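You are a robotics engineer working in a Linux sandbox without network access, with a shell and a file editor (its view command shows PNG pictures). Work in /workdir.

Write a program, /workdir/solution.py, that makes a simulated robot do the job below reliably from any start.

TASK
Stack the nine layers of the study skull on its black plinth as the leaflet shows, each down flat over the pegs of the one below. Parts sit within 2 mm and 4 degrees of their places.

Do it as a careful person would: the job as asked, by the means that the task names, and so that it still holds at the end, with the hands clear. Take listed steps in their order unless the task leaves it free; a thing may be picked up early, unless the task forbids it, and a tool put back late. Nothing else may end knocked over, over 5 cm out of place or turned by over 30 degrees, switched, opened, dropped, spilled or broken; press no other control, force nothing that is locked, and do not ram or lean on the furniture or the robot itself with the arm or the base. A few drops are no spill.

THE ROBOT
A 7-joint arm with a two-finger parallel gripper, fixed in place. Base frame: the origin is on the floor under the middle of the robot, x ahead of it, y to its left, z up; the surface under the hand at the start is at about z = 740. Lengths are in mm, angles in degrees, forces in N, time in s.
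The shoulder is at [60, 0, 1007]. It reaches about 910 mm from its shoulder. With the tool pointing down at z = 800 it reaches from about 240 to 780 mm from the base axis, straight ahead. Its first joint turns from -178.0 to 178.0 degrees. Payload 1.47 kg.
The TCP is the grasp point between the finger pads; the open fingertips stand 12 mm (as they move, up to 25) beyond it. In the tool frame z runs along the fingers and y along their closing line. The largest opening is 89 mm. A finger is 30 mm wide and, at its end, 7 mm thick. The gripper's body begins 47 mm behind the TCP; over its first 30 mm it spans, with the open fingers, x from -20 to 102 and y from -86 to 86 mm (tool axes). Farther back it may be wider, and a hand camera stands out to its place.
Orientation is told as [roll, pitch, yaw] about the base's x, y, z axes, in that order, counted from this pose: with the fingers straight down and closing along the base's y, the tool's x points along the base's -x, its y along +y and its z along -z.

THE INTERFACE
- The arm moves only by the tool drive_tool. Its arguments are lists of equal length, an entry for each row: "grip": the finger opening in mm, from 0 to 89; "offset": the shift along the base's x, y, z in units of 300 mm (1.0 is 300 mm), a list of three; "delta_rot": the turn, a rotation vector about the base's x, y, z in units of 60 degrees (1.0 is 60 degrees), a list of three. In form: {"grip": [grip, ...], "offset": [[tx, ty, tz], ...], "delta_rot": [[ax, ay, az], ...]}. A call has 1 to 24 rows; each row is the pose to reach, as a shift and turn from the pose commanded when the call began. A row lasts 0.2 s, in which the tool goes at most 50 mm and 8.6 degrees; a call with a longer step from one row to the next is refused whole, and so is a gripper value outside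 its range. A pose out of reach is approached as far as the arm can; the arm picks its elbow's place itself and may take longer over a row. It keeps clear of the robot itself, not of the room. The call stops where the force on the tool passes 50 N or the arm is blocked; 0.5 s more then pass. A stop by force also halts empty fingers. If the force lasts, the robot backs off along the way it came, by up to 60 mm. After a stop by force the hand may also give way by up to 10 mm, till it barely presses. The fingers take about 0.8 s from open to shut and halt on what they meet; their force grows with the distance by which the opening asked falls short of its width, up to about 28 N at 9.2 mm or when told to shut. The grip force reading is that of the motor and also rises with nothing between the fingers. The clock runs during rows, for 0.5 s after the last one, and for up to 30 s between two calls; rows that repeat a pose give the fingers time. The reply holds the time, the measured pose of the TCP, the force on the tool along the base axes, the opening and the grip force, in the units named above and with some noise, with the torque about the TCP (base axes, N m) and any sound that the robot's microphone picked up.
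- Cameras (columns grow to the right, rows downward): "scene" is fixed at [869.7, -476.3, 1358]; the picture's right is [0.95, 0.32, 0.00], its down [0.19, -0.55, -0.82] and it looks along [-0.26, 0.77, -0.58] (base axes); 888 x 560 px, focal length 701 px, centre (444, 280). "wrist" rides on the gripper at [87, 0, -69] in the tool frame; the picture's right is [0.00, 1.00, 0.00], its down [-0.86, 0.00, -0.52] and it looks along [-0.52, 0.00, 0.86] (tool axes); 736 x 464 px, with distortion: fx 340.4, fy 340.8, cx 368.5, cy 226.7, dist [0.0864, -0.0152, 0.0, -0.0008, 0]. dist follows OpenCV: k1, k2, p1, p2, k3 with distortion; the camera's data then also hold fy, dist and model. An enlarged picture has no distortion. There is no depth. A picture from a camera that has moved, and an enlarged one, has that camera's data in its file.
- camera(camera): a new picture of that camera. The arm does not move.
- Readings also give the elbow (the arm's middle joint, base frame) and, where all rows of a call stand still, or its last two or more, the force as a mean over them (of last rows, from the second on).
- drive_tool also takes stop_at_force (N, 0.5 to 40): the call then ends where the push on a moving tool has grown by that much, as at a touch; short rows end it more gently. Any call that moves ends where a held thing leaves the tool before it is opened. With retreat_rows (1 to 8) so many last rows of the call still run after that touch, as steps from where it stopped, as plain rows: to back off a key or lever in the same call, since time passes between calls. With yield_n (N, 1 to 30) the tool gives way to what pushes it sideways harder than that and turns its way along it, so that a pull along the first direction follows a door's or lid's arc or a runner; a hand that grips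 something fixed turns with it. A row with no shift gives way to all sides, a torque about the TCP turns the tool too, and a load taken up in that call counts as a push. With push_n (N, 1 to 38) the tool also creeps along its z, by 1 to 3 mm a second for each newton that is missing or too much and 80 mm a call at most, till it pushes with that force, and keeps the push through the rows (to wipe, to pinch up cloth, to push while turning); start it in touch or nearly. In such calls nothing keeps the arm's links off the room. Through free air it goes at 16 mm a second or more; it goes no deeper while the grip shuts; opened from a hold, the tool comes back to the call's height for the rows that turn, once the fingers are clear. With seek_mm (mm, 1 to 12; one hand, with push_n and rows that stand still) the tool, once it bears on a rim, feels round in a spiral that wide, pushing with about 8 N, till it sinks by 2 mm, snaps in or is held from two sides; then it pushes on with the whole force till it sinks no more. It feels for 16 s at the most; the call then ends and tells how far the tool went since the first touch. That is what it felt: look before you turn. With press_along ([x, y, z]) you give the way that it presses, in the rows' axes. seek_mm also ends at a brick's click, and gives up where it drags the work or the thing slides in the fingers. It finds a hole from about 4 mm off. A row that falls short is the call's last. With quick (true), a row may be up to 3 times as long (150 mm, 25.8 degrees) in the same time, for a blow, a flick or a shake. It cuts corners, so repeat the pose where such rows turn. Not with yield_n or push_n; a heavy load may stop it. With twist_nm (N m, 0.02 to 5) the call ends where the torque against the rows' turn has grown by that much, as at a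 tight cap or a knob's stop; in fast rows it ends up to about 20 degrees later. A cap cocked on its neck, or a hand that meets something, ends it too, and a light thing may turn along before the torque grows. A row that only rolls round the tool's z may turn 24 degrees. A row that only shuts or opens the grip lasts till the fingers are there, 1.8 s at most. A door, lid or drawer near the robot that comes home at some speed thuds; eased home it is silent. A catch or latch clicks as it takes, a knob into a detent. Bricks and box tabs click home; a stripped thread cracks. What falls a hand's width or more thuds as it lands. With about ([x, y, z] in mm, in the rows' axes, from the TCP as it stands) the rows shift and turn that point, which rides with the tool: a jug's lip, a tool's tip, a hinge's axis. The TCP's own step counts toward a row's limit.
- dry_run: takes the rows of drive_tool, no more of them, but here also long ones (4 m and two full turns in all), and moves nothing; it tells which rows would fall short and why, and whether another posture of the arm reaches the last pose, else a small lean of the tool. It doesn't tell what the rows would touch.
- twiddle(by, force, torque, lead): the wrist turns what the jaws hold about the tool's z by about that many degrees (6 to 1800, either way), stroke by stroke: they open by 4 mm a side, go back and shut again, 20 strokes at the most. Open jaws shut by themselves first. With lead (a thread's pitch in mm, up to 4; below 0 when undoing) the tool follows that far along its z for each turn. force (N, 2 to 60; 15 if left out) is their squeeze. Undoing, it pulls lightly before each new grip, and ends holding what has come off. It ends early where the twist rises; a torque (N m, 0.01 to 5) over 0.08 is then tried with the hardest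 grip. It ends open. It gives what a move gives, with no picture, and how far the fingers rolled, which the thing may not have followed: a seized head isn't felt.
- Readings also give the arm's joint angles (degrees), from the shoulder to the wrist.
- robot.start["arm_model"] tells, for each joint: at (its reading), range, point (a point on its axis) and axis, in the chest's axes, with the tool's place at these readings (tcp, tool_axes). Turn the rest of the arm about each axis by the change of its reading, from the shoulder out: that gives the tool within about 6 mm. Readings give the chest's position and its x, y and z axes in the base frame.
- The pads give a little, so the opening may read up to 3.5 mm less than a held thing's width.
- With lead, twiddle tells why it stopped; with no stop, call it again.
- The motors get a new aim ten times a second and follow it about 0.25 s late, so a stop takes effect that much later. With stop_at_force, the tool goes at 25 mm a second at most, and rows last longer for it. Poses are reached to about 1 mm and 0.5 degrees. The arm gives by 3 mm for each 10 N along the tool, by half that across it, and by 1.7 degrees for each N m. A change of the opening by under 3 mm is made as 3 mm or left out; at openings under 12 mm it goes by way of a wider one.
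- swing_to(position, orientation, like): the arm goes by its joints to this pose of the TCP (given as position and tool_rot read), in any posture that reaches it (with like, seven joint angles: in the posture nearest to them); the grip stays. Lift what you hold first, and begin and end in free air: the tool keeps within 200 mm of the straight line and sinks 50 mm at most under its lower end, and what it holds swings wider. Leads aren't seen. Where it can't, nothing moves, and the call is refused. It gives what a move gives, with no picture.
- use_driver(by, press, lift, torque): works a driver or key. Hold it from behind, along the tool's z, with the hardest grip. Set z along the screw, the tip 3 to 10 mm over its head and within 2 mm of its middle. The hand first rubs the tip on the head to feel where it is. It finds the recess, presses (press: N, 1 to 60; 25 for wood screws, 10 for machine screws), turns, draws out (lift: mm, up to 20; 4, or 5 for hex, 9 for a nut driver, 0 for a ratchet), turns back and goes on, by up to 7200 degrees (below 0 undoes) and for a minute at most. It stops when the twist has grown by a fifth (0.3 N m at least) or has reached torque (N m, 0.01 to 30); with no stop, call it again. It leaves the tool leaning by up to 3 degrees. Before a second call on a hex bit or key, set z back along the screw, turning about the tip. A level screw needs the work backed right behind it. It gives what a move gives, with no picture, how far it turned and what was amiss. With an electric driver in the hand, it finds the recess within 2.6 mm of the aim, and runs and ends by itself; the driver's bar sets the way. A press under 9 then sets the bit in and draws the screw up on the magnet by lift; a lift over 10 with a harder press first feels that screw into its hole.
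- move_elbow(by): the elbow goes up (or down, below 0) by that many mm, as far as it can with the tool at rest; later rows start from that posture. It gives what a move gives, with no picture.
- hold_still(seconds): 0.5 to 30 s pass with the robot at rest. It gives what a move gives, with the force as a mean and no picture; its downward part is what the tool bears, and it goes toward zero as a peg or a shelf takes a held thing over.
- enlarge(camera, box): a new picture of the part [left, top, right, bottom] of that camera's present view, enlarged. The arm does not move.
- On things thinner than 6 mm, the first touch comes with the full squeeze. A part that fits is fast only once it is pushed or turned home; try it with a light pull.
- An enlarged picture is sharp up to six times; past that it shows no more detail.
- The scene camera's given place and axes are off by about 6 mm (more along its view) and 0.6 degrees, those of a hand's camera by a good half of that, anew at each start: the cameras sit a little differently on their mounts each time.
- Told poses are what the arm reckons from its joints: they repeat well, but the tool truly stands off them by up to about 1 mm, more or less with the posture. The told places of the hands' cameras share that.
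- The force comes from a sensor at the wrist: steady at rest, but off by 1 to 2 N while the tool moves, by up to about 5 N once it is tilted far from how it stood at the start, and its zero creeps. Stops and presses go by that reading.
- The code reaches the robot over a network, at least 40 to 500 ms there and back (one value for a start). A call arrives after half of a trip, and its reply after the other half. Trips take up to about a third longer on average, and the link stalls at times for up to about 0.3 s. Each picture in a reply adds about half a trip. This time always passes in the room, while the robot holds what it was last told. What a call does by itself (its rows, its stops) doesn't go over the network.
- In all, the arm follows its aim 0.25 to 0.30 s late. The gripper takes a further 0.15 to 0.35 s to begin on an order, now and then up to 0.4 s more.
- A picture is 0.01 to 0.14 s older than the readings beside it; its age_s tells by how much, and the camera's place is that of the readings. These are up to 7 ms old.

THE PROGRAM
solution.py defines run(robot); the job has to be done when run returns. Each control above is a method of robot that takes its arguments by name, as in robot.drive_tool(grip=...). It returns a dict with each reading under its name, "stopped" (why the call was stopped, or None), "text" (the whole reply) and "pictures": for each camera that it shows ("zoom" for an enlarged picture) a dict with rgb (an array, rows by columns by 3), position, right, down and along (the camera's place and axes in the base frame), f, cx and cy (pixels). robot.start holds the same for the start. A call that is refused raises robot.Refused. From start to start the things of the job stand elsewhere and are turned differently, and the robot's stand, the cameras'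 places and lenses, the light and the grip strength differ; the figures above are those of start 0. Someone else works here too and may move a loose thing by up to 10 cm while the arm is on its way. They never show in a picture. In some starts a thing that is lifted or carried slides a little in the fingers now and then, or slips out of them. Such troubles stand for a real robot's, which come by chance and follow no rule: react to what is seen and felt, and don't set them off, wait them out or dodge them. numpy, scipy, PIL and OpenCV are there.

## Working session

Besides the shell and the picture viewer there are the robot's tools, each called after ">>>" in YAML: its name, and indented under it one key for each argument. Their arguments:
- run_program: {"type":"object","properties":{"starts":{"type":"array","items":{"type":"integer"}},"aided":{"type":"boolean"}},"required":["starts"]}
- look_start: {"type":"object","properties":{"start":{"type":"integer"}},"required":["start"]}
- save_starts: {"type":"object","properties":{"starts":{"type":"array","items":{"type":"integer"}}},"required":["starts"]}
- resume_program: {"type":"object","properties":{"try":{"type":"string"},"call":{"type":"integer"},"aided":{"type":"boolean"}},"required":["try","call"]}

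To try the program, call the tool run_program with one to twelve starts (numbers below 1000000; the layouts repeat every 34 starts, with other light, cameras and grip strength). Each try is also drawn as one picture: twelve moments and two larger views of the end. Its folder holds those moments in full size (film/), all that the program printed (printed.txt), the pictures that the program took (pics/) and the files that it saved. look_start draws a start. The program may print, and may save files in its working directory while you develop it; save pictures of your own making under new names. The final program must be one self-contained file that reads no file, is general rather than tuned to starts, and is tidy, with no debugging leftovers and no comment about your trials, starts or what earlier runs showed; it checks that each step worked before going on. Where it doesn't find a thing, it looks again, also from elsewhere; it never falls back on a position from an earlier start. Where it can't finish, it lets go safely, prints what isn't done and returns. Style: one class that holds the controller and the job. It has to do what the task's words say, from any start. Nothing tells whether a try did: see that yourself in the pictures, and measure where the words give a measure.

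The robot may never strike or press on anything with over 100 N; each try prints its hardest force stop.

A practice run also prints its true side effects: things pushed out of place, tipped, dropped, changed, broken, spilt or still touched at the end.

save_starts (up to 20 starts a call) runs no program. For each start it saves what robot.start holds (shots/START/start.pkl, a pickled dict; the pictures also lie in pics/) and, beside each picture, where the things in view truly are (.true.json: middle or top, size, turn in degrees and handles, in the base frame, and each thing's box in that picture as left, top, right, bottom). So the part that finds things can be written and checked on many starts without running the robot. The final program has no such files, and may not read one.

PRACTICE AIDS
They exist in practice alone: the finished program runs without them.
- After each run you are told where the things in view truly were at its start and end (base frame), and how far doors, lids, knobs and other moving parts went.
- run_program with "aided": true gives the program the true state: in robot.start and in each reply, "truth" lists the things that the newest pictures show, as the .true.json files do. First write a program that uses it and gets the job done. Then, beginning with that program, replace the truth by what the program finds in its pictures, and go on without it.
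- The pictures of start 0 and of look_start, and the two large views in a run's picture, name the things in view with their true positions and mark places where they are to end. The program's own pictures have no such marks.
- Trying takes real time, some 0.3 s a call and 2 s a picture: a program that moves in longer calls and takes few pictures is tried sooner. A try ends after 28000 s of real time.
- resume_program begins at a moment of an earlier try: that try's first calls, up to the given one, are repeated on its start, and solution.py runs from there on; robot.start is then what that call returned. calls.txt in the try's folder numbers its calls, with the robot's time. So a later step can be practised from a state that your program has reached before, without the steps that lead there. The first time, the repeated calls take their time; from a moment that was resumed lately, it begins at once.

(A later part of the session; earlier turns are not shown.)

```bash
cd /workdir && cat mk.sh && wc -l src/*.py && cat src/a_head.py && cat src/e_job.py
```

```text
#!/bin/bash
cd /workdir
cat src/a_head.py dev/outlines.py src/c_vision.py src/d_hand.py src/e_job.py > dev/core.py
if [ "$1" = final ]; then cat dev/core.py src/f_run.py > solution.py; else cat dev/core.py dev/wrap.py $2 > solution.py; fi
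python3 -m py_compile solution.py && wc -l solution.py
   30 src/a_head.py
  295 src/c_vision.py
   70 src/d_hand.py
  667 src/e_job.py
    4 src/f_run.py
 1066 total
"""Stacks the nine layers of the study skull on its plinth.

The hand camera finds each part by its outline. A layer is taken by its middle bar, measured again in the
fingers, lined up with the pegs below and lowered by feel. Lengths are in mm, angles in degrees, poses are
4 x 4 matrices. A layer's frame lies on its underside, midway between its holes, with x toward the face;
the plinth's frame lies on its top, midway between its pegs.
"""
from contextlib import suppress
from itertools import product
from types import SimpleNamespace

import cv2
import numpy as np
from scipy import fft
from scipy.optimize import least_squares
from scipy.spatial.transform import Rotation

LAYERS = ('chin', 'lower teeth', 'upper teeth', 'cheek', 'eye', 'brow', 'forehead', 'dome', 'crown')
THICKNESS = 11.2
PEG_HEIGHT = 7.0
KNOB = -1.8
PLINTH_HEIGHT = 16.0
BOARD_HEIGHT = 8.0
TABLE = 740.0
LEAFLET_LEAN = 30.0
TROUBLES = 8
UPRIGHT = (5, 0.02, 0.02, 3)

# Outlines in tenths of a mm, with the material on their left: 'top' on the upper face, 'foot' on the
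# underside, 'brim' where the upper face meets a sloping side. All but dome and crown are mirrored in y.


class SkullStacker:
    """The controller and the job. A step that fails raises RuntimeError; work then goes on from what is seen."""

    def __init__(self, robot):
        self.robot = robot
        self.models = {name: layer_model(name) for name in LAYERS}
        self.models.update(plinth=plinth_model(), pegs=pegs_model(), leaflet=leaflet_model())
        self.holds = {}
        self.shoulder = np.add(robot.start['chest position'], robot.start['arm_model']['point'][1])
        self.tip_error = np.eye(4)
        self.read(robot.start)
        self.opening = self.width
        self.camera = inverse(self.tool) @ camera_of(robot.start['pictures']['wrist'])
        self.mount_error = np.eye(4)
        self.places = {}
        self.spots = []
        self.lost = set()
        self.pegs = None
        self.offset = np.eye(4)
        self.trim = np.zeros(3)
        self.held = None
        self.stacked = 0
        self.nudges = dict.fromkeys(LAYERS, 3)

    # ---- Moving

    def read(self, reply):
        self.reply = reply
        self.width = reply['gripper_width']
        self.tool = frame(Rotation.from_euler('xyz', reply['tool_rot'], degrees=True).as_matrix(),
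                          reply['position']) @ DOWN @ self.tip_error

    def drive(self, rows, origin, **options):
        origin, *rows = np.array([origin, *rows]) @ inverse(self.tip_error)
        self.read(self.robot.drive_tool(
            grip=[float(self.opening)] * len(rows),
            offset=[((row[:3, 3] - origin[:3, 3]) / 300).tolist() for row in rows],
            delta_rot=[(turn_of(row[:3, :3] @ origin[:3, :3].T) / 60).tolist() for row in rows], **options))
        if self.held and self.width < self.held.width / 2:
            held, self.held = self.held, None
            self.places[held.name] = self.tool @ held.pose
            self.lost.add(held.name)
            raise RuntimeError(f'the {held.name} layer has slipped out of the fingers')

    def follow(self, waypoints, step=40.0, **options):
        """Drives through the waypoints, and tells whether the tool got to the last."""
        rows = [self.tool]
        for goal in waypoints:
            start = rows[-1]
            distance, angle = difference(start, goal)
            count = int(max(distance / step, angle / 7.5)) + 1
            rows += [blend(start, goal, (i + 1) / count) for i in range(count)]
        rows += [rows[-1]] * 2
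        for first in range(0, len(rows) - 1, 22):
            part = rows[first + 1:first + 23]
            self.drive(part, rows[first], **options)
            distance, angle = difference(self.tool, part[-1])
            if self.reply['stopped'] or distance > 8 or angle > 4:
                return False
        return True

    def move(self, *waypoints, step=40.0):
        if not self.follow(waypoints, step):
            raise RuntimeError(f"the arm did not get to its goal ({self.reply['stopped'] or 'it fell short'})")

    def land(self, *waypoints):
        """Moves, ending with a distinct shift and turn, as the arm leaves out very small steps."""
        goal = waypoints[-1]
        self.move(*waypoints[:-1], shift(z=3) @ goal @ spin(z=1.4), goal)

    def feel_down(self, goal, force):
        """Goes slowly to a pose, stopping at a touch. Returns how far above it the tool ended."""
        self.follow([goal], step=1.2, stop_at_force=force)
        return self.tool[2, 3] - goal[2, 3]

    def seek_holes(self):
        """Feels round with a light push, till the held layer sinks over the pegs that it rests on."""
        self.drive([self.tool] * 2, self.tool, push_n=6, seek_mm=4, press_along=[0, 0, -1])

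    def grip(self, opening):
        self.opening = opening
        self.drive([self.tool], self.tool)

    def rise(self, height, step=20.0):
        self.move(self.pulled_in(shift(z=height) @ self.tool), step=step)

    def polar(self, tool):
        """A pose as azimuth, radius, height, tilt (two components) and roll from 'camera outward'."""
        away = tool[:3, 3] - self.shoulder
        local = (spin(z=-heading(away)) @ tool @ OUTWARD)[:3, :3]
        axis = np.cross((0, 0, 1), local[:, 2])
        tilt = axis * tilt_of(local) / max(np.linalg.norm(axis), 1e-9)
        roll = heading((turn(-tilt) @ local)[:, 0])
        return np.array([heading(away), np.hypot(*away[:2]), tool[2, 3], tilt[0], tilt[1], roll])

    def from_polar(self, azimuth, radius, z, tilt_x=0.0, tilt_y=0.0, roll=0.0):
        return (shift(*self.shoulder[:2], z) @ spin(z=azimuth) @ shift(radius) @ spin(tilt_x, tilt_y)
                @ spin(z=roll) @ OUTWARD)

    def spare_reach(self, tool):
        """How much farther the stretched arm would reach; the last two links are 247 and 76 long."""
        away = tool[:3, 3] - self.shoulder
        along = away @ tool[:3, 2]
        return 641 - np.hypot(np.sqrt(away @ away - along ** 2) - 76, along - 247)

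    def bulk(self):
        """The corners of the hand and its load, in the tool's frame."""
        if not self.held:
            return HAND
        return np.vstack([HAND, self.outline(self.held.name, self.held.pose)])

    def leaflet_room(self, tool):
        if 'leaflet' not in self.places:
            return np.inf
        points = apply(inverse(self.places['leaflet']) @ tool, self.bulk())
        return box_distance(points, (0, -210, -150), (310, 210, 0)) - 15

    def stack_room(self, tool):
        """The gap between the stack and the fingertips, or the hand above them."""
        local = inverse(self.places['plinth']) @ tool
        low, high = (-80, -50, -20), (75, 50, self.stacked * THICKNESS)
        return min(box_distance(apply(local, HAND[HAND[:, 2] < 0]), low, high) - PEG_HEIGHT - 15,
                   box_distance(apply(local, [(0, 0, 10)]), low, high))

    def allows(self, tool):
        _, radius, *_, roll = self.polar(tool)
        return (self.spare_reach(tool) > 0 and radius > 200 and abs(roll) + tilt_of(tool) < 168
                and self.leaflet_room(tool) > 0 and self.stack_room(tool) > 0)

    def pulled_in(self, tool):
        """The pose, drawn toward the robot as far as the reach and the leaflet ask."""
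        inward = spin(z=self.polar(tool)[0])[:3, 0] * -4
        while min(self.spare_reach(tool) + 3, self.leaflet_room(tool)) < 0 and self.polar(tool)[1] > 250:
            tool = shift(*inward) @ tool
        return tool

    def lifted(self, tool):
        """The pose, raised till the fingers and their load pass over the loose layers and the stack."""
        lowest = apply(tool, self.bulk())[:, 2].min()
        floor = TABLE + BOARD_HEIGHT + 42
        if 'plinth' in self.places:
            top = TABLE + PLINTH_HEIGHT + self.stacked * THICKNESS + (25 if self.held else 45)
            apart = np.linalg.norm((tool - self.places['plinth'])[:2, 3])
            floor = max(floor, top - max(apart - 180, 0))
        return self.pulled_in(shift(z=max(floor - lowest, 0)) @ tool)

    def travel(self, goal):
        """Goes round the robot to a pose, over all things, and rolling the way that the wrist allows."""
        start, end = self.polar(self.tool), self.polar(goal)
        start[5] += 360 * round((-self.reply['joint angles'][6] - start[5]) / 360)
        span = np.abs(end - start)
        count = int(max(np.linalg.norm((goal - self.tool)[:3, 3]) / 32, (span[0] + span[3:].sum()) / 7)) + 1
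        path = [self.lifted(self.from_polar(*(start + (end - start) * i / count))) for i in range(count + 1)]
        self.land(*path, goal)

    def straighten_arm(self):
        """Brings the elbow back on top, high over the table, where it has swung to the side."""
        if abs(self.reply['joint angles'][2]) < 25:
            return
        azimuth, *_, roll = self.polar(self.tool)
        roll = np.clip(roll, -140, 140)
        self.travel(self.from_polar(azimuth, 430, TABLE + 340, roll=roll))
        try:
            self.read(self.robot.swing_to(position=self.reply['position'], orientation=self.reply['tool_rot'],
                                          like=[float(azimuth), -10, 0, 105, 0, 65, float(-roll)]))
        except self.robot.Refused:
            self.read(self.robot.move_elbow(by=300))

    # ---- Seeing

    def look(self, around=None):
        """A view of the hand camera, enlarged to the given points, without the fingers."""
        wrist = self.robot.start['pictures']['wrist']
        whole = np.array(wrist['rgb'].shape[1::-1])
        low, high = np.zeros(2), whole
        if around is not None:
            camera = self.tool @ self.mount_error @ self.camera
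            lens = SimpleNamespace(camera=camera, f=wrist['f'], centre=np.array([wrist['cx'], wrist['cy']]))
            pixels = project(lens, around)[0]
            low, high = np.clip(pixels.min(0) - 12, 0, whole - 100), np.clip(pixels.max(0) + 12, 100, whole)
        picture = self.robot.enlarge(camera='wrist', box=[int(v) for v in (*low, *high)])['pictures']['zoom']
        view = make_view(picture, self.tool @ self.mount_error @ inverse(self.tool) @ camera_of(picture))
        tip = tip_length(self.width)
        for side in (-1, 1):
            pad = side * self.width / 2
            for spans in (((-17, 17), (pad - side, pad + 8 * side), (tip + 2, tip - 41)),
                          ((-10, 10), (pad, pad + 15 * side), (tip - 7, tip - 41)),
                          ((-17, 17), (pad + 3 * side, pad + 32 * side), (tip - 37, -60))):
                blank_out(view, apply(self.tool, corners(*spans)))
        return view

    def scene_view(self):
        picture = self.robot.camera(camera='scene')['pictures']['scene']
        return make_view(picture, camera_of(picture))

    def stand_over(self, pose, z, roll=0.0):
        """Brings the open hand over a place, to look at it."""
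        self.opening = WIDE
        self.travel(self.pulled_in(self.from_polar(*self.polar(pose)[:2], z, roll=roll)))

    def outline(self, name, pose, margin=0.0):
        points = self.models[name][:, :3]
        return apply(pose, corners(*zip(points.min(0) - [margin, margin, 0], points.max(0) + [margin, margin, 0])))

    def hide(self, view, name, pose):
        """Leaves out of the view what a layer covers."""
        body = self.models[name][::5, :3]
        blank_out(view, apply(pose, np.vstack([body * [1.05, 1.05, z] for z in (0, 1)])))

    def match(self, view, name, guess, radius, angles, spread=(10, 10, 8, 15), footless=False):
        """The best fit of a thing near a guess, or None. The foot is left out where it shows no clear edge."""
        model = self.models[name]
        if footless:
            model = model[model[:, 2] > 1]
        guesses = [guess] + search(view, marks_of(name, model), guess, radius, angles, 1.5, 2)
        if name == 'crown' and len(angles) > 50:
            guesses += [pose @ shift(-7) @ spin(z=180) for pose in guesses]
        best = max((fit(view, model, pose, spread) for pose in guesses), key=lambda f: f.support * f.score)
        return best if best.support > (0.5 if self.held else 0.6) and best.score > 0.15 else None

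    def sight(self, name):
        """Looks at a loose thing from where the hand is, and notes its place."""
        view = self.look(self.outline(name, self.places[name], 20))
        found = self.match(view, name, self.places[name], 50, range(0, 360, 5))
        if found:
            self.places[name] = found.pose
        return found

    def locate(self, name):
        """Finds a layer that was moved or has fallen: near its last place, at any height, else anywhere."""
        self.lost.add(name)
        last = self.places[name]
        top = TABLE + PLINTH_HEIGHT + self.stacked * THICKNESS
        near_stack = np.linalg.norm((last - self.places['plinth'])[:2, 3]) < 150
        heights = np.arange(TABLE + 4, (top if near_stack else TABLE) + 25, 12)
        for roll in (0, 100, -100):
            self.stand_over(last, top + 110, roll)
            view = self.look(shift(*last[:2, 3], TABLE)[:3, 3] + corners((-150, 150), (-150, 150), (10,)))
            fits = [self.match(view, name, shift(*last[:2, 3], z), 130, range(0, 360, 5)) for z in heights]
            best = max(filter(None, fits), key=lambda found: found.score, default=None)
            if best and best.score > 0.6:
                self.places[name] = best.pose
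                break
        else:
            self.survey([name], self.polar(self.places['plinth'])[0])
        self.lost.discard(name)

    def survey(self, names, azimuth):
        """Searches the table from above, turning farther and farther from an azimuth."""
        best = dict.fromkeys(names, 0.5)
        self.opening = WIDE
        for swing, tilt in ((0, 40), (-30, 34), (30, 34), (-65, 34), (65, 34), (0, 20)):
            self.travel(self.from_polar(np.clip(azimuth + swing, -110, 110), 450, TABLE + 400, 0, -tilt))
            self.pick_out(self.look(), best, self.from_polar(azimuth + swing, 520, 0))
            if all(score > (0.55 if name == 'plinth' else 0.8) for name, score in best.items()):
                return
        self.pick_out(self.scene_view(), best, self.from_polar(azimuth, 520, 0))
        missing = [name for name, score in best.items() if score <= 0.5]
        if missing:
            raise RuntimeError('not found: ' + ', '.join(missing))

    def pick_out(self, view, best, middle):
        """Notes the places of those things that this view shows better than earlier ones."""
        for name in [name for name, score in best.items() if score < 0.9]:
< truncated lines 309-393 >
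...tool)

    def plan(self, name, pose, direct_only):
        """The best hold on a layer at a pose. It is direct if the arm can keep it all the way to the stack."""
        if name not in self.holds:
            self.holds[name] = holds_of(name, self.models[name])
        target = self.places['plinth'] @ seat(LAYERS.index(name))
        best, least = None, np.inf
        for hold in sorted(self.holds[name], key=lambda hold: hold.cost):
            if hold.cost < least and (hold.firm or not direct_only) and self.can_hold(pose @ hold.tool):
                upright = tilt_of(hold.tool) < 20
                hold.direct = hold.firm and (upright or direct_only) and self.can_hold(target @ hold.tool)
                rolls = [abs(self.polar(end @ hold.tool)[5]) for end in (pose, target)[:1 + hold.direct]]
                hold.effort = hold.cost + 50 * (not hold.direct) + sum(0.01 * r + 0.5 * max(r - 140, 0) for r in rolls)
                if hold.effort < least and (hold.direct or not direct_only):
                    best, least = hold, hold.effort
        return best

    def approach(self, name, direct_only):
        """Brings the fingers over a layer, looking at it again till it lies where it was last seen."""
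        for _ in range(6):
            before = self.places[name]
            hold = self.plan(name, before, direct_only)
            if not hold:
                self.lost.add(name)
                raise RuntimeError(f'the {name} layer lies where the hand cannot take it')
            self.opening = hold.opening
            self.travel(self.pulled_in(shift(z=42) @ before @ hold.tool))
            if not self.sight(name):
                self.locate(name)
                continue
            distance, angle = difference(before, self.places[name])
            if distance < 15 and angle < 8 and self.spare_reach(self.places[name] @ hold.tool) > -3:
                return hold
        raise RuntimeError(f'the hand could not be brought to the {name} layer')

    def grasp(self, name, hold):
        pose = self.places[name]
        self.land(pose @ shift(z=15) @ hold.tool)
        if name == 'chin' and tilt_of(pose) < 1.5 and abs(pose[2, 3] - TABLE - BOARD_HEIGHT) < 3:
            self.calibrate_tips(pose[2, 3])
        reached = self.feel_down(pose @ hold.tool, 5) < 2.5
        if reached:
            self.grip(0)
        if not (reached and max(hold.width - 5, 2) < self.width < hold.width + 3):
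            self.grip(hold.opening)
            for similar in self.holds[name]:
                similar.cost += 50 * (abs(similar.x - hold.x) < 3 and similar.firm == hold.firm)
            raise RuntimeError(f'the fingers did not get hold of the {name} layer')
        tight = hold.opening <= hold.width + 4
        self.held = SimpleNamespace(name=name, pose=inverse(self.tool) @ pose, width=self.width,
                                    opening=self.width + 1.6 if tight else hold.opening)
        del self.holds[name]

    def pick(self, name, direct_only=False):
        hold = self.approach(name, direct_only)
        self.grasp(name, hold)
        self.rise(15, step=5)
        return hold

    def measure_held(self):
        """Finds how the layer sits in the fingers, and tells whether it was seen."""
        expected = self.tool @ self.held.pose
        view = self.look(self.outline(self.held.name, expected, 8))
        found = self.match(view, self.held.name, expected, 20, range(-20, 21, 4), (5, 5, 8, 8))
        if found:
            self.held.pose = inverse(self.tool) @ found.pose
        return bool(found)

    def free_place(self):
        """A place where a layer once lay, clear of all things, from which the held one can be taken directly."""
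        name = self.held.name
        others = np.vstack([apply(self.places[other], self.models[other][::4, :3])
                            for other in ('plinth', *LAYERS[self.stacked:]) if other != name])
        box = self.outline(name, np.eye(4))[:, :2]
        options = []
        for (azimuth, radius), inward, yaw in product(self.spots, (0, 50, 100), range(0, 360, 30)):
            pose = self.from_polar(azimuth, radius - inward, TABLE + BOARD_HEIGHT, roll=yaw) @ OUTWARD
            tool = pose @ inverse(self.held.pose)
            room = box_distance(apply(inverse(pose), others)[:, :2], box.min(0), box.max(0))
            if room > 10 and (not inward or radius - inward > 520) and self.can_hold(tool):
                distance, angle = difference(self.tool, tool)
                cost = 2 * inward + max(radius - 640, 0) + 0.1 * distance + 0.3 * angle - 3 * min(room, 30)
                options.append((cost, pose))
        best, least = None, np.inf
        for cost, pose in sorted(options, key=lambda option: option[0])[:40]:
            hold = cost < least and self.plan(name, pose, True)
            if hold and cost + 5 * hold.effort < least:
                best, least = pose, cost + 5 * hold.effort
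        if best is None:
            raise RuntimeError(f'there is no free place for the {name} layer')
        return best

    def set_aside(self):
        self.travel(shift(z=20) @ self.free_place() @ inverse(self.held.pose))
        self.put_down()

    def put_down(self):
        """Lowers the held layer on what is below it, and lets go."""
        height = (self.tool @ self.held.pose)[2, 3] - TABLE
        self.feel_down(shift(z=-height - 4) @ self.tool, 4)
        self.let_go()

    def let_go(self):
        """Opens the fingers a little and draws them out. They then open wide unless the layer hangs on them."""
        held, self.held = self.held, None
        down = self.tool
        self.places[held.name] = down @ held.pose
        for _ in range(3):
            self.grip(held.opening)
            self.rise(17, step=5)
            self.grip(WIDE)
            if self.width > WIDE - 10:
                return
            self.feel_down(down, 4)
        self.grip(held.opening)
        raise RuntimeError(f'the {held.name} layer hangs on the fingers')

    # ---- Stacking

    def measure_stack(self):
        """Looks past the held layer at the top of the stack, and notes where its pegs will put that layer."""
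        name, place = (LAYERS[self.stacked - 1], seat(self.stacked - 1)) if self.stacked else ('pegs', np.eye(4))

        def merit(tool):
            _, radius, *_, roll = self.polar(tool)
            return (min(self.spare_reach(tool), self.leaflet_room(tool), radius - 215, 30)
                    - 5 * max(abs(roll) - 160, 0) - 0.01 * radius)

        for _ in range(3):
            goal = self.places['plinth'] @ seat(self.stacked) @ inverse(self.held.pose)
            aside = max((shift(z=60) @ goal @ shift(0, side * 115) for side in (-1, 1)), key=merit)
            self.travel(self.pulled_in(aside))
            if not self.measure_held():
                raise RuntimeError(f'the {self.held.name} layer is not seen in the fingers')
            expected = levelled(self.places['plinth'] @ place)
            view = self.look(self.outline(name, expected, 10))
            self.hide(view, self.held.name, self.tool @ self.held.pose)
            found = self.match(view, name, expected, 30, range(-20, 21, 4), (10, 3, 0.2, 10), footless=name in LAYERS)
            if not found:
                break
            self.places['plinth'] = levelled(found.pose) @ inverse(place)
            distance, angle = difference(expected, found.pose)
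            if distance < 15 and angle < 8:
                self.pegs = self.places['plinth'] @ seat(self.stacked)
                return
        self.lost.add('plinth')
        raise RuntimeError('the stack is not where it was')

    def aim(self):
        """The place over the pegs that makes up, within their play, for the offset of the layer below."""
        back = -self.offset[:2, 3] * 0.8 / max(np.hypot(*self.offset[:2, 3]), 0.8)
        return self.pegs @ shift(*back) @ spin(z=-np.clip(heading(self.offset[:3, 0]), -0.6, 0.6))

    def put_on(self):
        """Lowers the held layer over the pegs until it lies flat, and lets go."""
        def above(height):
            return shift(z=height) @ self.aim() @ inverse(self.held.pose) @ shift(*self.trim)

        def gap():
            return (self.tool - above(0))[2, 3]

        for _ in range(3):
            self.measure_stack()
            self.land(above(30), above(PEG_HEIGHT + 4))
            if self.held.name != 'crown' and self.measure_held():
                self.land(above(PEG_HEIGHT + 4))
            self.feel_down(above(-8), 6)
            if 1.5 < gap() < PEG_HEIGHT + 2:
                self.seek_holes()
            if abs(gap()) < 2.5:
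                self.pegs[:2, 3] = (self.tool @ self.held.pose)[:2, 3]
                self.let_go()
                return
            self.rise(20, step=5)
        raise RuntimeError(f'the {self.held.name} layer does not go over the pegs')

    def is_seated(self, name):
        """Looks whether a layer lies flat on its pegs, and notes its offset from its place on the plinth."""
        if name == 'crown' and not all(map(self.knob_in_place, (0, 80))):
            return False
        view = self.view_plinth()
        found = self.match(view, name, self.pegs, 10, [0], UPRIGHT, footless=True)
        free = found if name == 'crown' else self.match(view, name, self.pegs, 10, [0], footless=True)
        if not (found and free):
            return False
        off = inverse(self.pegs) @ free.pose
        if np.hypot(*off[:2, 3]) > 3.5 or abs(off[2, 3]) > 2.5 or tilt_of(off) > 1.5:
            return False
        implied = found.pose @ inverse(seat(self.stacked))
        for index in range(self.stacked + 1):
            self.hide(view, LAYERS[index], implied @ seat(index))
        plinth = self.match(view, 'plinth', implied, 5, [0], UPRIGHT)
        self.offset = inverse(plinth.pose @ seat(self.stacked)) @ found.pose if plinth else np.eye(4)
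        if not self.stacked and (not plinth or np.hypot(*self.offset[:2, 3]) > 3):
            self.lost.add('plinth')
            return False
        return True

    def knob_in_place(self, roll):
        """Of a seated crown only the knob stands out; seen from two sides, it tells place and height."""
        self.stand_over(self.pegs, self.pegs[2, 3] + 95, roll)
        view = self.look(self.outline('crown', self.pegs, 10))
        found = self.match(view, 'crown', self.pegs, 10, [0], UPRIGHT, footless=True)
        return bool(found) and difference(self.pegs, found.pose)[0] < 2.8

    def confirm_seat(self, name):
        if not self.is_seated(name):
            self.lost.add(name)
            raise RuntimeError(f'the {name} layer does not lie flat in its place')

    def is_centred(self):
        distance, angle = difference(np.eye(4), self.offset)
        return distance < 1.2 and angle < 2

    def nudge(self, name):
        """Takes the uppermost layer again and slides it, within the play of the pegs, over the plinth's middle."""
        self.places[name] = self.pegs
        hold = self.plan(name, self.pegs, True)
        if not hold:
            return
        self.opening = hold.opening
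        self.travel(shift(z=30) @ self.pegs @ hold.tool)
        self.grasp(name, hold)
        if name != 'crown':
            self.measure_held()
        goal = self.pegs @ inverse(self.offset) @ inverse(self.held.pose)
        self.move(shift(z=self.tool[2, 3] - goal[2, 3]) @ goal)
        self.pegs[:2, 3] = (self.tool @ self.held.pose)[:2, 3]
        self.let_go()

    def find_stack(self):
        """Finds the plinth anew, and sees whether the uppermost layer still lies on it."""
        self.survey(['plinth'], self.polar(self.places['plinth'])[0])
        self.pegs = None
        if self.stacked:
            name, place = LAYERS[self.stacked - 1], seat(self.stacked - 1)
            self.places[name] = levelled(self.places['plinth']) @ place
            self.locate(name)
            off = inverse(levelled(self.places['plinth']) @ place) @ self.places[name]
            if np.hypot(*off[:2, 3]) > 12 or tilt_of(self.places[name]) > 3:
                self.stacked -= 1
            else:
                self.places['plinth'] = levelled(self.places[name]) @ inverse(place)
        self.lost.discard('plinth')

    # ---- The job

    def prepare(self):
        """Finds all things, and calibrates the hand camera."""
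        azimuth = self.polar(self.places.get('plinth', self.tool))[0]
        self.rise(max(TABLE + 340 - self.tool[2, 3], 0))
        self.straighten_arm()
        self.survey(('plinth', *LAYERS), azimuth)
        self.find_leaflet()
        spots = [self.polar(self.places[name])[:2] for name in LAYERS]
        self.calibrate()
        self.calibrate_height()
        self.spots = spots

    def stack_next(self):
        if 'plinth' in self.lost:
            self.find_stack()
        name = LAYERS[self.stacked]
        let_go_there = self.pegs is not None and difference(self.pegs, self.places[name])[0] < 35
        if not (let_go_there and self.is_seated(name)):
            if name in self.lost:
                self.locate(name)
            self.straighten_arm()
            hold = self.pick(name)
            if not hold.direct:
                self.set_aside()
                hold = self.pick(name, direct_only=True)
            self.put_on()
            self.confirm_seat(name)
            self.trim -= 0.3 * np.clip(self.offset[:3, 3], -1.5, 1.5) @ hold.tool[:3, :3]
        while self.nudges[name] and not self.is_centred():
            self.nudges[name] -= 1
            self.nudge(name)
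            self.confirm_seat(name)
        self.lost.discard(name)
        self.pegs = None
        self.stacked += 1

    def clear_hand(self):
        """Draws the hand out of wherever it is, and empties it."""
        self.rise(25, step=8)
        if self.held:
            self.set_aside()

    def withdraw(self):
        """Lets go of what is still held, and lifts the hand clear."""
        for step in (self.set_aside, self.put_down, self.let_go):
            with suppress(RuntimeError, self.robot.Refused):
                if self.held:
                    step()
        with suppress(RuntimeError, self.robot.Refused):
            self.rise(80)

    def work(self):
        troubles, in_trouble = 0, False
        while self.stacked < len(LAYERS) and troubles < TROUBLES:
            try:
                if in_trouble:
                    self.clear_hand()
                if not self.spots:
                    self.prepare()
                self.stack_next()
                in_trouble = False
            except (RuntimeError, self.robot.Refused) as trouble:
                print(f'Trouble: {trouble}.')
                troubles, in_trouble = troubles + 1, True
        self.withdraw()
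        if self.stacked < len(LAYERS):
            print('Giving up. Not stacked: ' + ', '.join(LAYERS[self.stacked:]) + '.')
        else:
            print('All nine layers are stacked.')
```

```bash
cd /workdir && cat src/c_vision.py && cat src/d_hand.py && cat src/f_run.py
```

```text
# ---- Geometry

def turn(vector):
    return cv2.Rodrigues(np.radians(np.asarray(vector, float)))[0]


def turn_of(matrix):
    return Rotation.from_matrix(matrix[:3, :3]).as_rotvec(degrees=True)


def frame(rotation=np.eye(3), place=(0, 0, 0)):
    pose = np.eye(4)
    pose[:3, :3], pose[:3, 3] = rotation, place
    return pose


def shift(x=0.0, y=0.0, z=0.0):
    return frame(place=(x, y, z))


def spin(x=0.0, y=0.0, z=0.0):
    return frame(turn((x, y, z)))


def inverse(pose):
    return np.linalg.inv(pose)


def apply(pose, points):
    return np.asarray(points) @ pose[:3, :3].T + pose[:3, 3]


def heading(vector):
    return np.degrees(np.arctan2(vector[1], vector[0]))


def wrap(angle):
    return (angle + 180) % 360 - 180


def tilt_of(pose):
    return np.degrees(np.arccos(min(abs(pose[2, 2]), 1.0)))


def levelled(pose):
    return frame(turn((0, 0, heading(pose[:3, 0]))), pose[:3, 3])


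def difference(a, b):
    """The distance and the angle between two poses."""
    return np.linalg.norm(a[:3, 3] - b[:3, 3]), np.linalg.norm(turn_of(inverse(a) @ b))


def corners(*spans):
    return np.array(list(product(*spans)), float)


def box_distance(points, low, high):
    """The distance of the nearest point from a box; below zero inside it."""
    out = np.maximum(np.subtract(low, points), np.subtract(points, high))
    return (np.linalg.norm(np.maximum(out, 0), axis=-1) + np.minimum(out.max(-1), 0)).min()


# ---- Edge models. A row holds a point (x, y, z), the normal (x, y) toward the darker side, the range of
# the sight line's slope along that normal in which the edge shows, and 1 where it is yellow, not bright.

ALWAYS = (-99, 99)


def trace(line, z, slopes=ALWAYS, yellow=0, gap=1.0):
    line = np.asarray(line, float)
    run = np.r_[0, np.cumsum(np.linalg.norm(np.diff(line, axis=0), axis=1))]
    count = max(int(run[-1] / gap), 1)
    marks = (np.arange(count) + 0.5) * run[-1] / count
    behind, points, ahead = (np.c_[np.interp(marks + d, run, line[:, 0]), np.interp(marks + d, run, line[:, 1])]
                             for d in (-0.5, 0, 0.5))
    along = (ahead - behind) / np.linalg.norm(ahead - behind, axis=1)[:, None]
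    return np.c_[points, np.full(count, z), along[:, 1], -along[:, 0], np.tile([*slopes, yellow], (count, 1))]


def ring(x, z, radius, slopes=ALWAYS, yellow=0, count=24):
    """A disc's edge, or with a radius below zero a hole's."""
    angles = np.arange(count) * 2 * np.pi / count
    out = np.c_[np.cos(angles), np.sin(angles)]
    return np.c_[[x, 0] + abs(radius) * out, np.full(count, z), np.sign(radius) * out,
                 np.tile([*slopes, yellow], (count, 1))]


def rectangle(back, front, half):
    return [(back, -half), (front, -half), (front, half), (back, half), (back, -half)]


def peg(x, z, radius=3.0):
    return np.vstack([ring(x, z, radius, (-99, 0), 1), ring(x, z + 2, radius, (-0.1, 0.1), 1, 48)])


def pegs_of(name):
    return () if name == 'crown' else (-7, 29) if LAYERS.index(name) % 2 else (-30, 8)


def layer_model(name):
    foot_shows = {'forehead': 0.05, 'dome': 0.3, 'crown': 0.8}
    rows = []
    for kind, text in OUTLINES[name].items():
        z, slopes = {'top': (THICKNESS, ALWAYS), 'brim': (THICKNESS, (0.55, 99)),
                     'foot': (0.3 * (name == 'crown'), (-99, foot_shows.get(name)))}[kind]
        for piece in text.split(';'):
            line = np.array([pair.split(',') for pair in piece.split()], float) / 10
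            rows.append(trace(line, z, slopes))
            if name not in ('dome', 'crown'):
                rows.append(trace(line[::-1] * [1, -1], z, slopes))
    if name == 'crown':
        rows += [ring(KNOB, z, 6.85, (-0.06, 0.06), 1, 96) for z in (19, 21, 23, 25)]
        rows += [ring(KNOB, 26, 6.7, (0.1, 0.4), 1, 48), ring(KNOB, 29.3, 5.5, (0.5, 99), 1, 48)]
    else:
        holes = (-19, 19) if LAYERS.index(name) % 2 else (-18, 18)
        rows += [ring(x, THICKNESS, -3.3) for x in holes] + [peg(x, THICKNESS) for x in pegs_of(name)]
    return np.vstack(rows)


def pegs_model():
    """What is yellow on the plinth: its pegs, which look slimmer on black, and its label."""
    return np.vstack([peg(-18, 0, 2.6), peg(18, 0, 2.6), trace(rectangle(78.65, 93.6, 35.55), -0.2, yellow=1)])


def plinth_model():
    body = rectangle(-80.85, 94.8, 54.85)[::-1]
    return np.vstack([trace(body, -1, (-99, -0.08), gap=2), trace(body, 1 - PLINTH_HEIGHT, (0.15, 99), gap=2),
                      pegs_model()])


def leaflet_model():
    """The sheet's border, in a frame at the middle of its foot with x up the sheet."""
    return trace(rectangle(10, 307, 210), 0, gap=5)


def marks_of(name, model):
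    """The edges by which a thing is searched for, in a few level planes."""
    if name == 'leaflet':
        back = np.tan(np.radians(LEAFLET_LEAN))
        rows = [trace([(9 * back, 210), (9 * back, -210)], 9, gap=5)]
        rows += [trace([(266 * back, -210), (266 * back, 210)], 266, gap=5)]
        rows += [trace([(z * back + 8 * side, 210 * side), (z * back - 8 * side, 210 * side)], z)
                 for z in (40, 90, 140, 190, 240) for side in (-1, 1)]
        return np.vstack(rows)
    marks = model[(model[:, 5] < -9) & ((model[:, 7] == 0) | (model[:, 6] > 9))]
    return np.vstack([marks, ring(KNOB, 23, 6.9, yellow=1, count=60)]) if name == 'crown' else marks


def seat(index):
    """A layer's place in the plinth's frame."""
    return shift(-11.0 * (index % 2), 0, index * THICKNESS)


# ---- Pictures

def make_view(picture, camera):
    rgb = cv2.GaussianBlur(picture['rgb'].astype(np.float32), (0, 0), 0.8)
    red, green, blue = cv2.split(rgb)
    shades = [1.2 * red + 0.3 * green - 0.5 * blue, 255 * (red - blue) / (red + 25)]
    slopes = np.dstack([cv2.Sobel(s, cv2.CV_32F, dx, 1 - dx, scale=1 / 8) for s in shades for dx in (1, 0)])
    free = np.zeros(rgb.shape[:2], np.uint8)
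    free[4:-4, 4:-4] = 1
    return SimpleNamespace(camera=camera, f=picture['f'], centre=np.array([picture['cx'], picture['cy']]),
                           shades=shades, slopes=slopes, free=free)


def camera_of(picture):
    left, _, right = np.linalg.svd(np.array([picture['right'], picture['down'], picture['along']]).T)
    return frame(left @ right, picture['position'])


def project(view, points):
    """The pixels of points, and the size of a pixel there."""
    local = (points - view.camera[:3, 3]) @ view.camera[:3, :3]
    size = np.maximum(local[..., 2], 1.0) / view.f
    return local[..., :2] / size[..., None] + view.centre, size


def sample(image, pixels, mode=cv2.INTER_LINEAR):
    pixels = np.asarray(pixels, np.float32)
    if pixels.ndim == 2:
        return cv2.remap(image, pixels[None], None, mode)[0]
    return cv2.remap(image, pixels, None, mode)


def blank_out(view, points):
    """Leaves out of the view what a convex body with these corners hides."""
    pixels = np.clip(project(view, points)[0], -20000, 20000).astype(np.int32)
    cv2.fillConvexPoly(view.free, cv2.convexHull(pixels), 0)


def find_edges(view, model, pose, reach):
    """Looks across the model's visible edges. Each edge found is a plane through the camera."""
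    eye = apply(inverse(pose), view.camera[:3, 3])
    ray = model[:, :3] - eye
    slope = (ray[:, :2] * model[:, 3:5]).sum(1) / np.maximum(-ray[:, 2], 1e-3)
    facing = (slope >= model[:, 5]) & (slope <= model[:, 6])
    points = apply(pose, model[:, :3])
    pixels, size = project(view, points)
    seen = facing & (sample(view.free, pixels, cv2.INTER_NEAREST) > 0)
    if seen.sum() < 20:
        return None
    rows, points, pixels, size = model[seen], points[seen], pixels[seen], size[seen]
    along = project(view, points + 0.1 * np.c_[-rows[:, 4], rows[:, 3]] @ pose[:3, :2].T)[0] - pixels
    normal = np.c_[-along[:, 1], along[:, 0]] / (np.linalg.norm(along, axis=1)[:, None] + 1e-9)
    half = int(np.clip(reach / np.median(size), 3, 60))
    steps = np.arange(-half - 1, half + 2)
    line = pixels[:, None] + steps[None, :, None] * normal[:, None]
    rise = sample(view.slopes, line)
    rise = np.where(rows[:, 7, None, None] > 0, rise[..., 2:], rise[..., :2])
    fall = -(rise * normal[:, None]).sum(2)
    skew = np.abs(rise[..., 0] * normal[:, None, 1] - rise[..., 1] * normal[:, None, 0])[:, 1:-1]
    before, here, after = fall[:, :-2], fall[:, 1:-1], fall[:, 2:]
    peak = (here >= before) & (here > after) & (here > 1.6 * skew)
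    peak &= sample(view.free, line[:, 1:-1], cv2.INTER_NEAREST) > 0
    best = (np.where(peak, here, 0) * np.exp(-(steps[1:-1] / half) ** 2)).argmax(1)
    before, here, after, peak = (a[np.arange(len(best)), best] for a in (before, here, after, peak))
    found = peak & (here > max(1.5, 0.1 * np.percentile(here, 75)))
    if found.sum() < 12:
        return None
    offset = best - half + 0.5 * (before - after) / np.minimum(before - 2 * here + after, -1e-6)
    edge = (pixels + offset[:, None] * normal - view.centre) / view.f
    planes = np.c_[normal, -(normal * edge).sum(1)]
    planes /= np.linalg.norm(planes, axis=1)[:, None]
    return SimpleNamespace(points=rows[found, :3], planes=planes[found], size=size[found],
                           seen=int(seen.sum()), facing=int(facing.sum()))


def fit(view, model, guess, spread, reaches=(8, 4, 2, 1, 0.8)):
    """Moves the model onto the view's edges. spread: how far the guess may be off in place, height, tilt, yaw.

    The result's support is the share of the visible edges that were met, its score that of all facing ones.
    """
    place, height, tilt, yaw = spread
    prior = 1 / np.array([place, place, height, tilt, tilt, yaw]) ** 2
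    pose = guess
    for reach in reaches:
        edges = find_edges(view, model, pose, reach)
        if edges is None:
            return SimpleNamespace(pose=guess, support=0.0, score=0.0)
        planes = edges.planes @ view.camera[:3, :3].T
        for scale in (1.0, 0.6, 0.4, 0.25, 0.25):
            points = apply(pose, edges.points)
            miss = ((points - view.camera[:3, 3]) * planes).sum(1) + 0.15 * edges.size
            width = np.maximum(scale * reach, 0.6 * edges.size)
            weight = 1 / (1 + (miss / width) ** 2) ** 2 / (2 * width) ** 2
            effect = np.c_[planes, np.radians(np.cross(points - pose[:3, 3], planes))]
            drift = np.r_[pose[:3, 3] - guess[:3, 3], turn_of(pose[:3, :3] @ guess[:3, :3].T)]
            step = -np.linalg.solve(effect.T @ (effect * weight[:, None]) + np.diag(prior),
                                    effect.T @ (weight * miss) + prior * drift)
            pose = frame(turn(step[3:]) @ pose[:3, :3], pose[:3, 3] + step[:3])
    met = np.abs(miss) < np.maximum(0.35, 0.8 * edges.size)
    return SimpleNamespace(pose=pose, support=met.sum() / edges.seen, score=met.sum() / edges.facing,
                           points=edges.points[met], planes=edges.planes[met], size=edges.size[met])


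def search(view, marks, plane, radius, angles, cell, count):
    """The best poses for a model's marks, shifted within a plane by up to radius and turned by the angles."""
    extent = np.abs(marks[:, :2]).max()
    side = fft.next_fast_len(int(2 * (radius + extent) / cell))
    axis = (np.arange(side) - side // 2) * cell
    x, y = np.meshgrid(axis, axis)
    levels = []
    for z, yellow in np.unique(marks[:, [2, 7]], axis=0):
        pixels, size = project(view, apply(plane, np.dstack([x, y, np.full_like(x, z)])))
        free = cv2.erode(sample(view.free, pixels, cv2.INTER_NEAREST), np.ones((5, 5)))
        if not free.any():
            continue
        shade = cv2.GaussianBlur(view.shades[int(yellow)], (0, 0), 0.4 * cell / np.median(size[free > 0]))
        rise_y, rise_x = np.gradient(cv2.GaussianBlur(sample(shade, pixels), (0, 0), 0.7))
        fall = -(rise_x + 1j * rise_y) * free
        rows = marks[(marks[:, 2] == z) & (marks[:, 7] == yellow)]
        levels.append((fft.fft2((fall / (np.abs(fall) + 8)).astype(np.complex64)),
                       (rows[:, 0] + 1j * rows[:, 1]) / cell, rows[:, 3] + 1j * rows[:, 4]))
    best, best_angle = np.zeros((side, side)), np.zeros((side, side))
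    for angle in angles if levels else ():
        rotor, total = np.exp(1j * np.radians(angle)), 0
        for spectrum, points, normals in levels:
            stamp = np.zeros((side, side), np.complex64)
            at = points * rotor
            np.add.at(stamp, (np.rint(at.imag).astype(int), np.rint(at.real).astype(int)), normals * rotor)
            total = total + spectrum * np.conj(fft.fft2(stamp))
        score = fft.ifft2(total).real
        best_angle[score > best] = angle
        best = np.maximum(best, score)
    best[np.hypot(x, y) > radius] = 0
    poses = []
    while len(poses) < count and best.max() > 0:
        top = np.unravel_index(best.argmax(), best.shape)
        poses.append(plane @ shift(x[top], y[top]) @ spin(z=best_angle[top]))
        best[np.hypot(x - x[top], y - y[top]) < 8 * cell] = 0
    return poses


# ---- The hand

DOWN = np.diag([-1.0, 1, -1, 1])
OUTWARD = np.diag([1.0, -1, -1, 1])
WIDE = 89.0

# Where the fingers may take a layer: its width there, the best x, the ends of the slots beside its bar, and
# how low the tips go.
HOLDS = {
    'chin': (72, 22, (0, 0), 3.5), 'lower teeth': (14, -16.5, (-32, 0), 4.5),
    'upper teeth': (14, -14, (-54, 18), 4.0), 'cheek': (14, -4, (-46, 28), 3.5), 'eye': (14, -12, (-57, 33), 3.5),
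    'brow': (14, 0, (-43, 28), 3.5), 'forehead': (14, -14, (-43, 17), 3.5), 'dome': (14, 9.3, (-6, 24), 5.3),
    'crown': (14, KNOB, (0, 0), 17.5)}

# The corners of the finger links, the camera, the gripper's body and the wrist, in the tool's frame.
HAND = np.vstack([corners((-20, 20), (-86, 86), (-47, -90)), corners((75, 115), (-50, 0, 50), (-55, -100)),
                  corners((-70, 45), (-45, 45), (-70, -160)), corners((-60, 60), (-60, 60), (-240, -320)),
                  corners((-16, 16), (-58, 0, 58), (0, 20))])


def tip_length(opening):
    """How far the fingertips stand beyond the TCP."""
    return np.sqrt(55 ** 2 - (opening / 2 - 9) ** 2) - 30


def finger_room(points, opening):
    """The gap between the fingers and points in the tool's frame."""
    points = np.c_[points[:, 0], np.abs(points[:, 1]) - opening / 2, points[:, 2] - tip_length(opening)]
    return min(box_distance(points, (-16, 0, -60), (16, 7, 0)), box_distance(points, (-9, 0, -60), (9, 13, -9.5)))


def fingers_at(floor, pitch, opening):
    """The tool's pose, leaning toward x, with the lowest corner of the fingertips at the height floor."""
    height = floor + 15 * np.sin(np.radians(pitch))
    return shift(z=height) @ spin(y=-pitch) @ OUTWARD @ shift(z=-tip_length(opening))


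def holds_of(name, model):
    """The ways to hold a layer, each with the tool's pose in the layer's frame.

    A peg can be pinched from any side, which serves to fetch a layer but is not firm enough to stack it.
    """
    width, best, (first, last), floor = HOLDS[name]
    outline = model[(model[:, 7] == 0) & (np.abs(model[:, 1]) > 5), :2]
    walls = np.vstack([np.c_[outline, np.full(len(outline), z)] for z in (3, 7, THICKNESS)])
    holds = []
    for yaw, pitch in product(range(0, 360, 30 if name == 'crown' else 180), (0, 8, 16, 24, 30, 36)):
        past_lowest_corner = 15 * np.cos(np.radians(pitch)) * np.cos(np.radians(yaw))
        for x in (best, *(np.arange(first, last, 4.0) + past_lowest_corner)):
            tool = shift(x) @ spin(z=yaw) @ fingers_at(floor, pitch, width)
            if name in ('chin', 'crown'):
                room, opening = 3.0, width + 14
            else:
                room, opening = max((finger_room(apply(inverse(tool), walls), w), w) for w in (17, 18, 20, 22, 24))
            if room > 0.6:
                cost = pitch + 0.3 * abs(x - best) + 4 * max(2.5 - room, 0)
                holds.append(SimpleNamespace(tool=tool, x=x, opening=opening, width=width, firm=True, cost=cost))
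    for x, yaw, pitch in product(pegs_of(name), range(0, 360, 20), (0, 24, 30, 36, 42)):
        beyond = 15 * np.cos(np.radians(pitch)) - 2 if pitch else 0
        tool = shift(x) @ spin(z=yaw) @ shift(beyond) @ fingers_at(THICKNESS - 0.3, pitch, 6)
        cost = 40 + pitch + 0.3 * abs(x - best)
        holds.append(SimpleNamespace(tool=tool, x=x, opening=18, width=6, firm=False, cost=cost))
    return holds


def blend(a, b, share):
    rotation = turn(share * turn_of(b[:3, :3] @ a[:3, :3].T)) @ a[:3, :3]
    return frame(rotation, a[:3, 3] + share * (b[:3, 3] - a[:3, 3]))


def run(robot):
    SkullStacker(robot).work()
```

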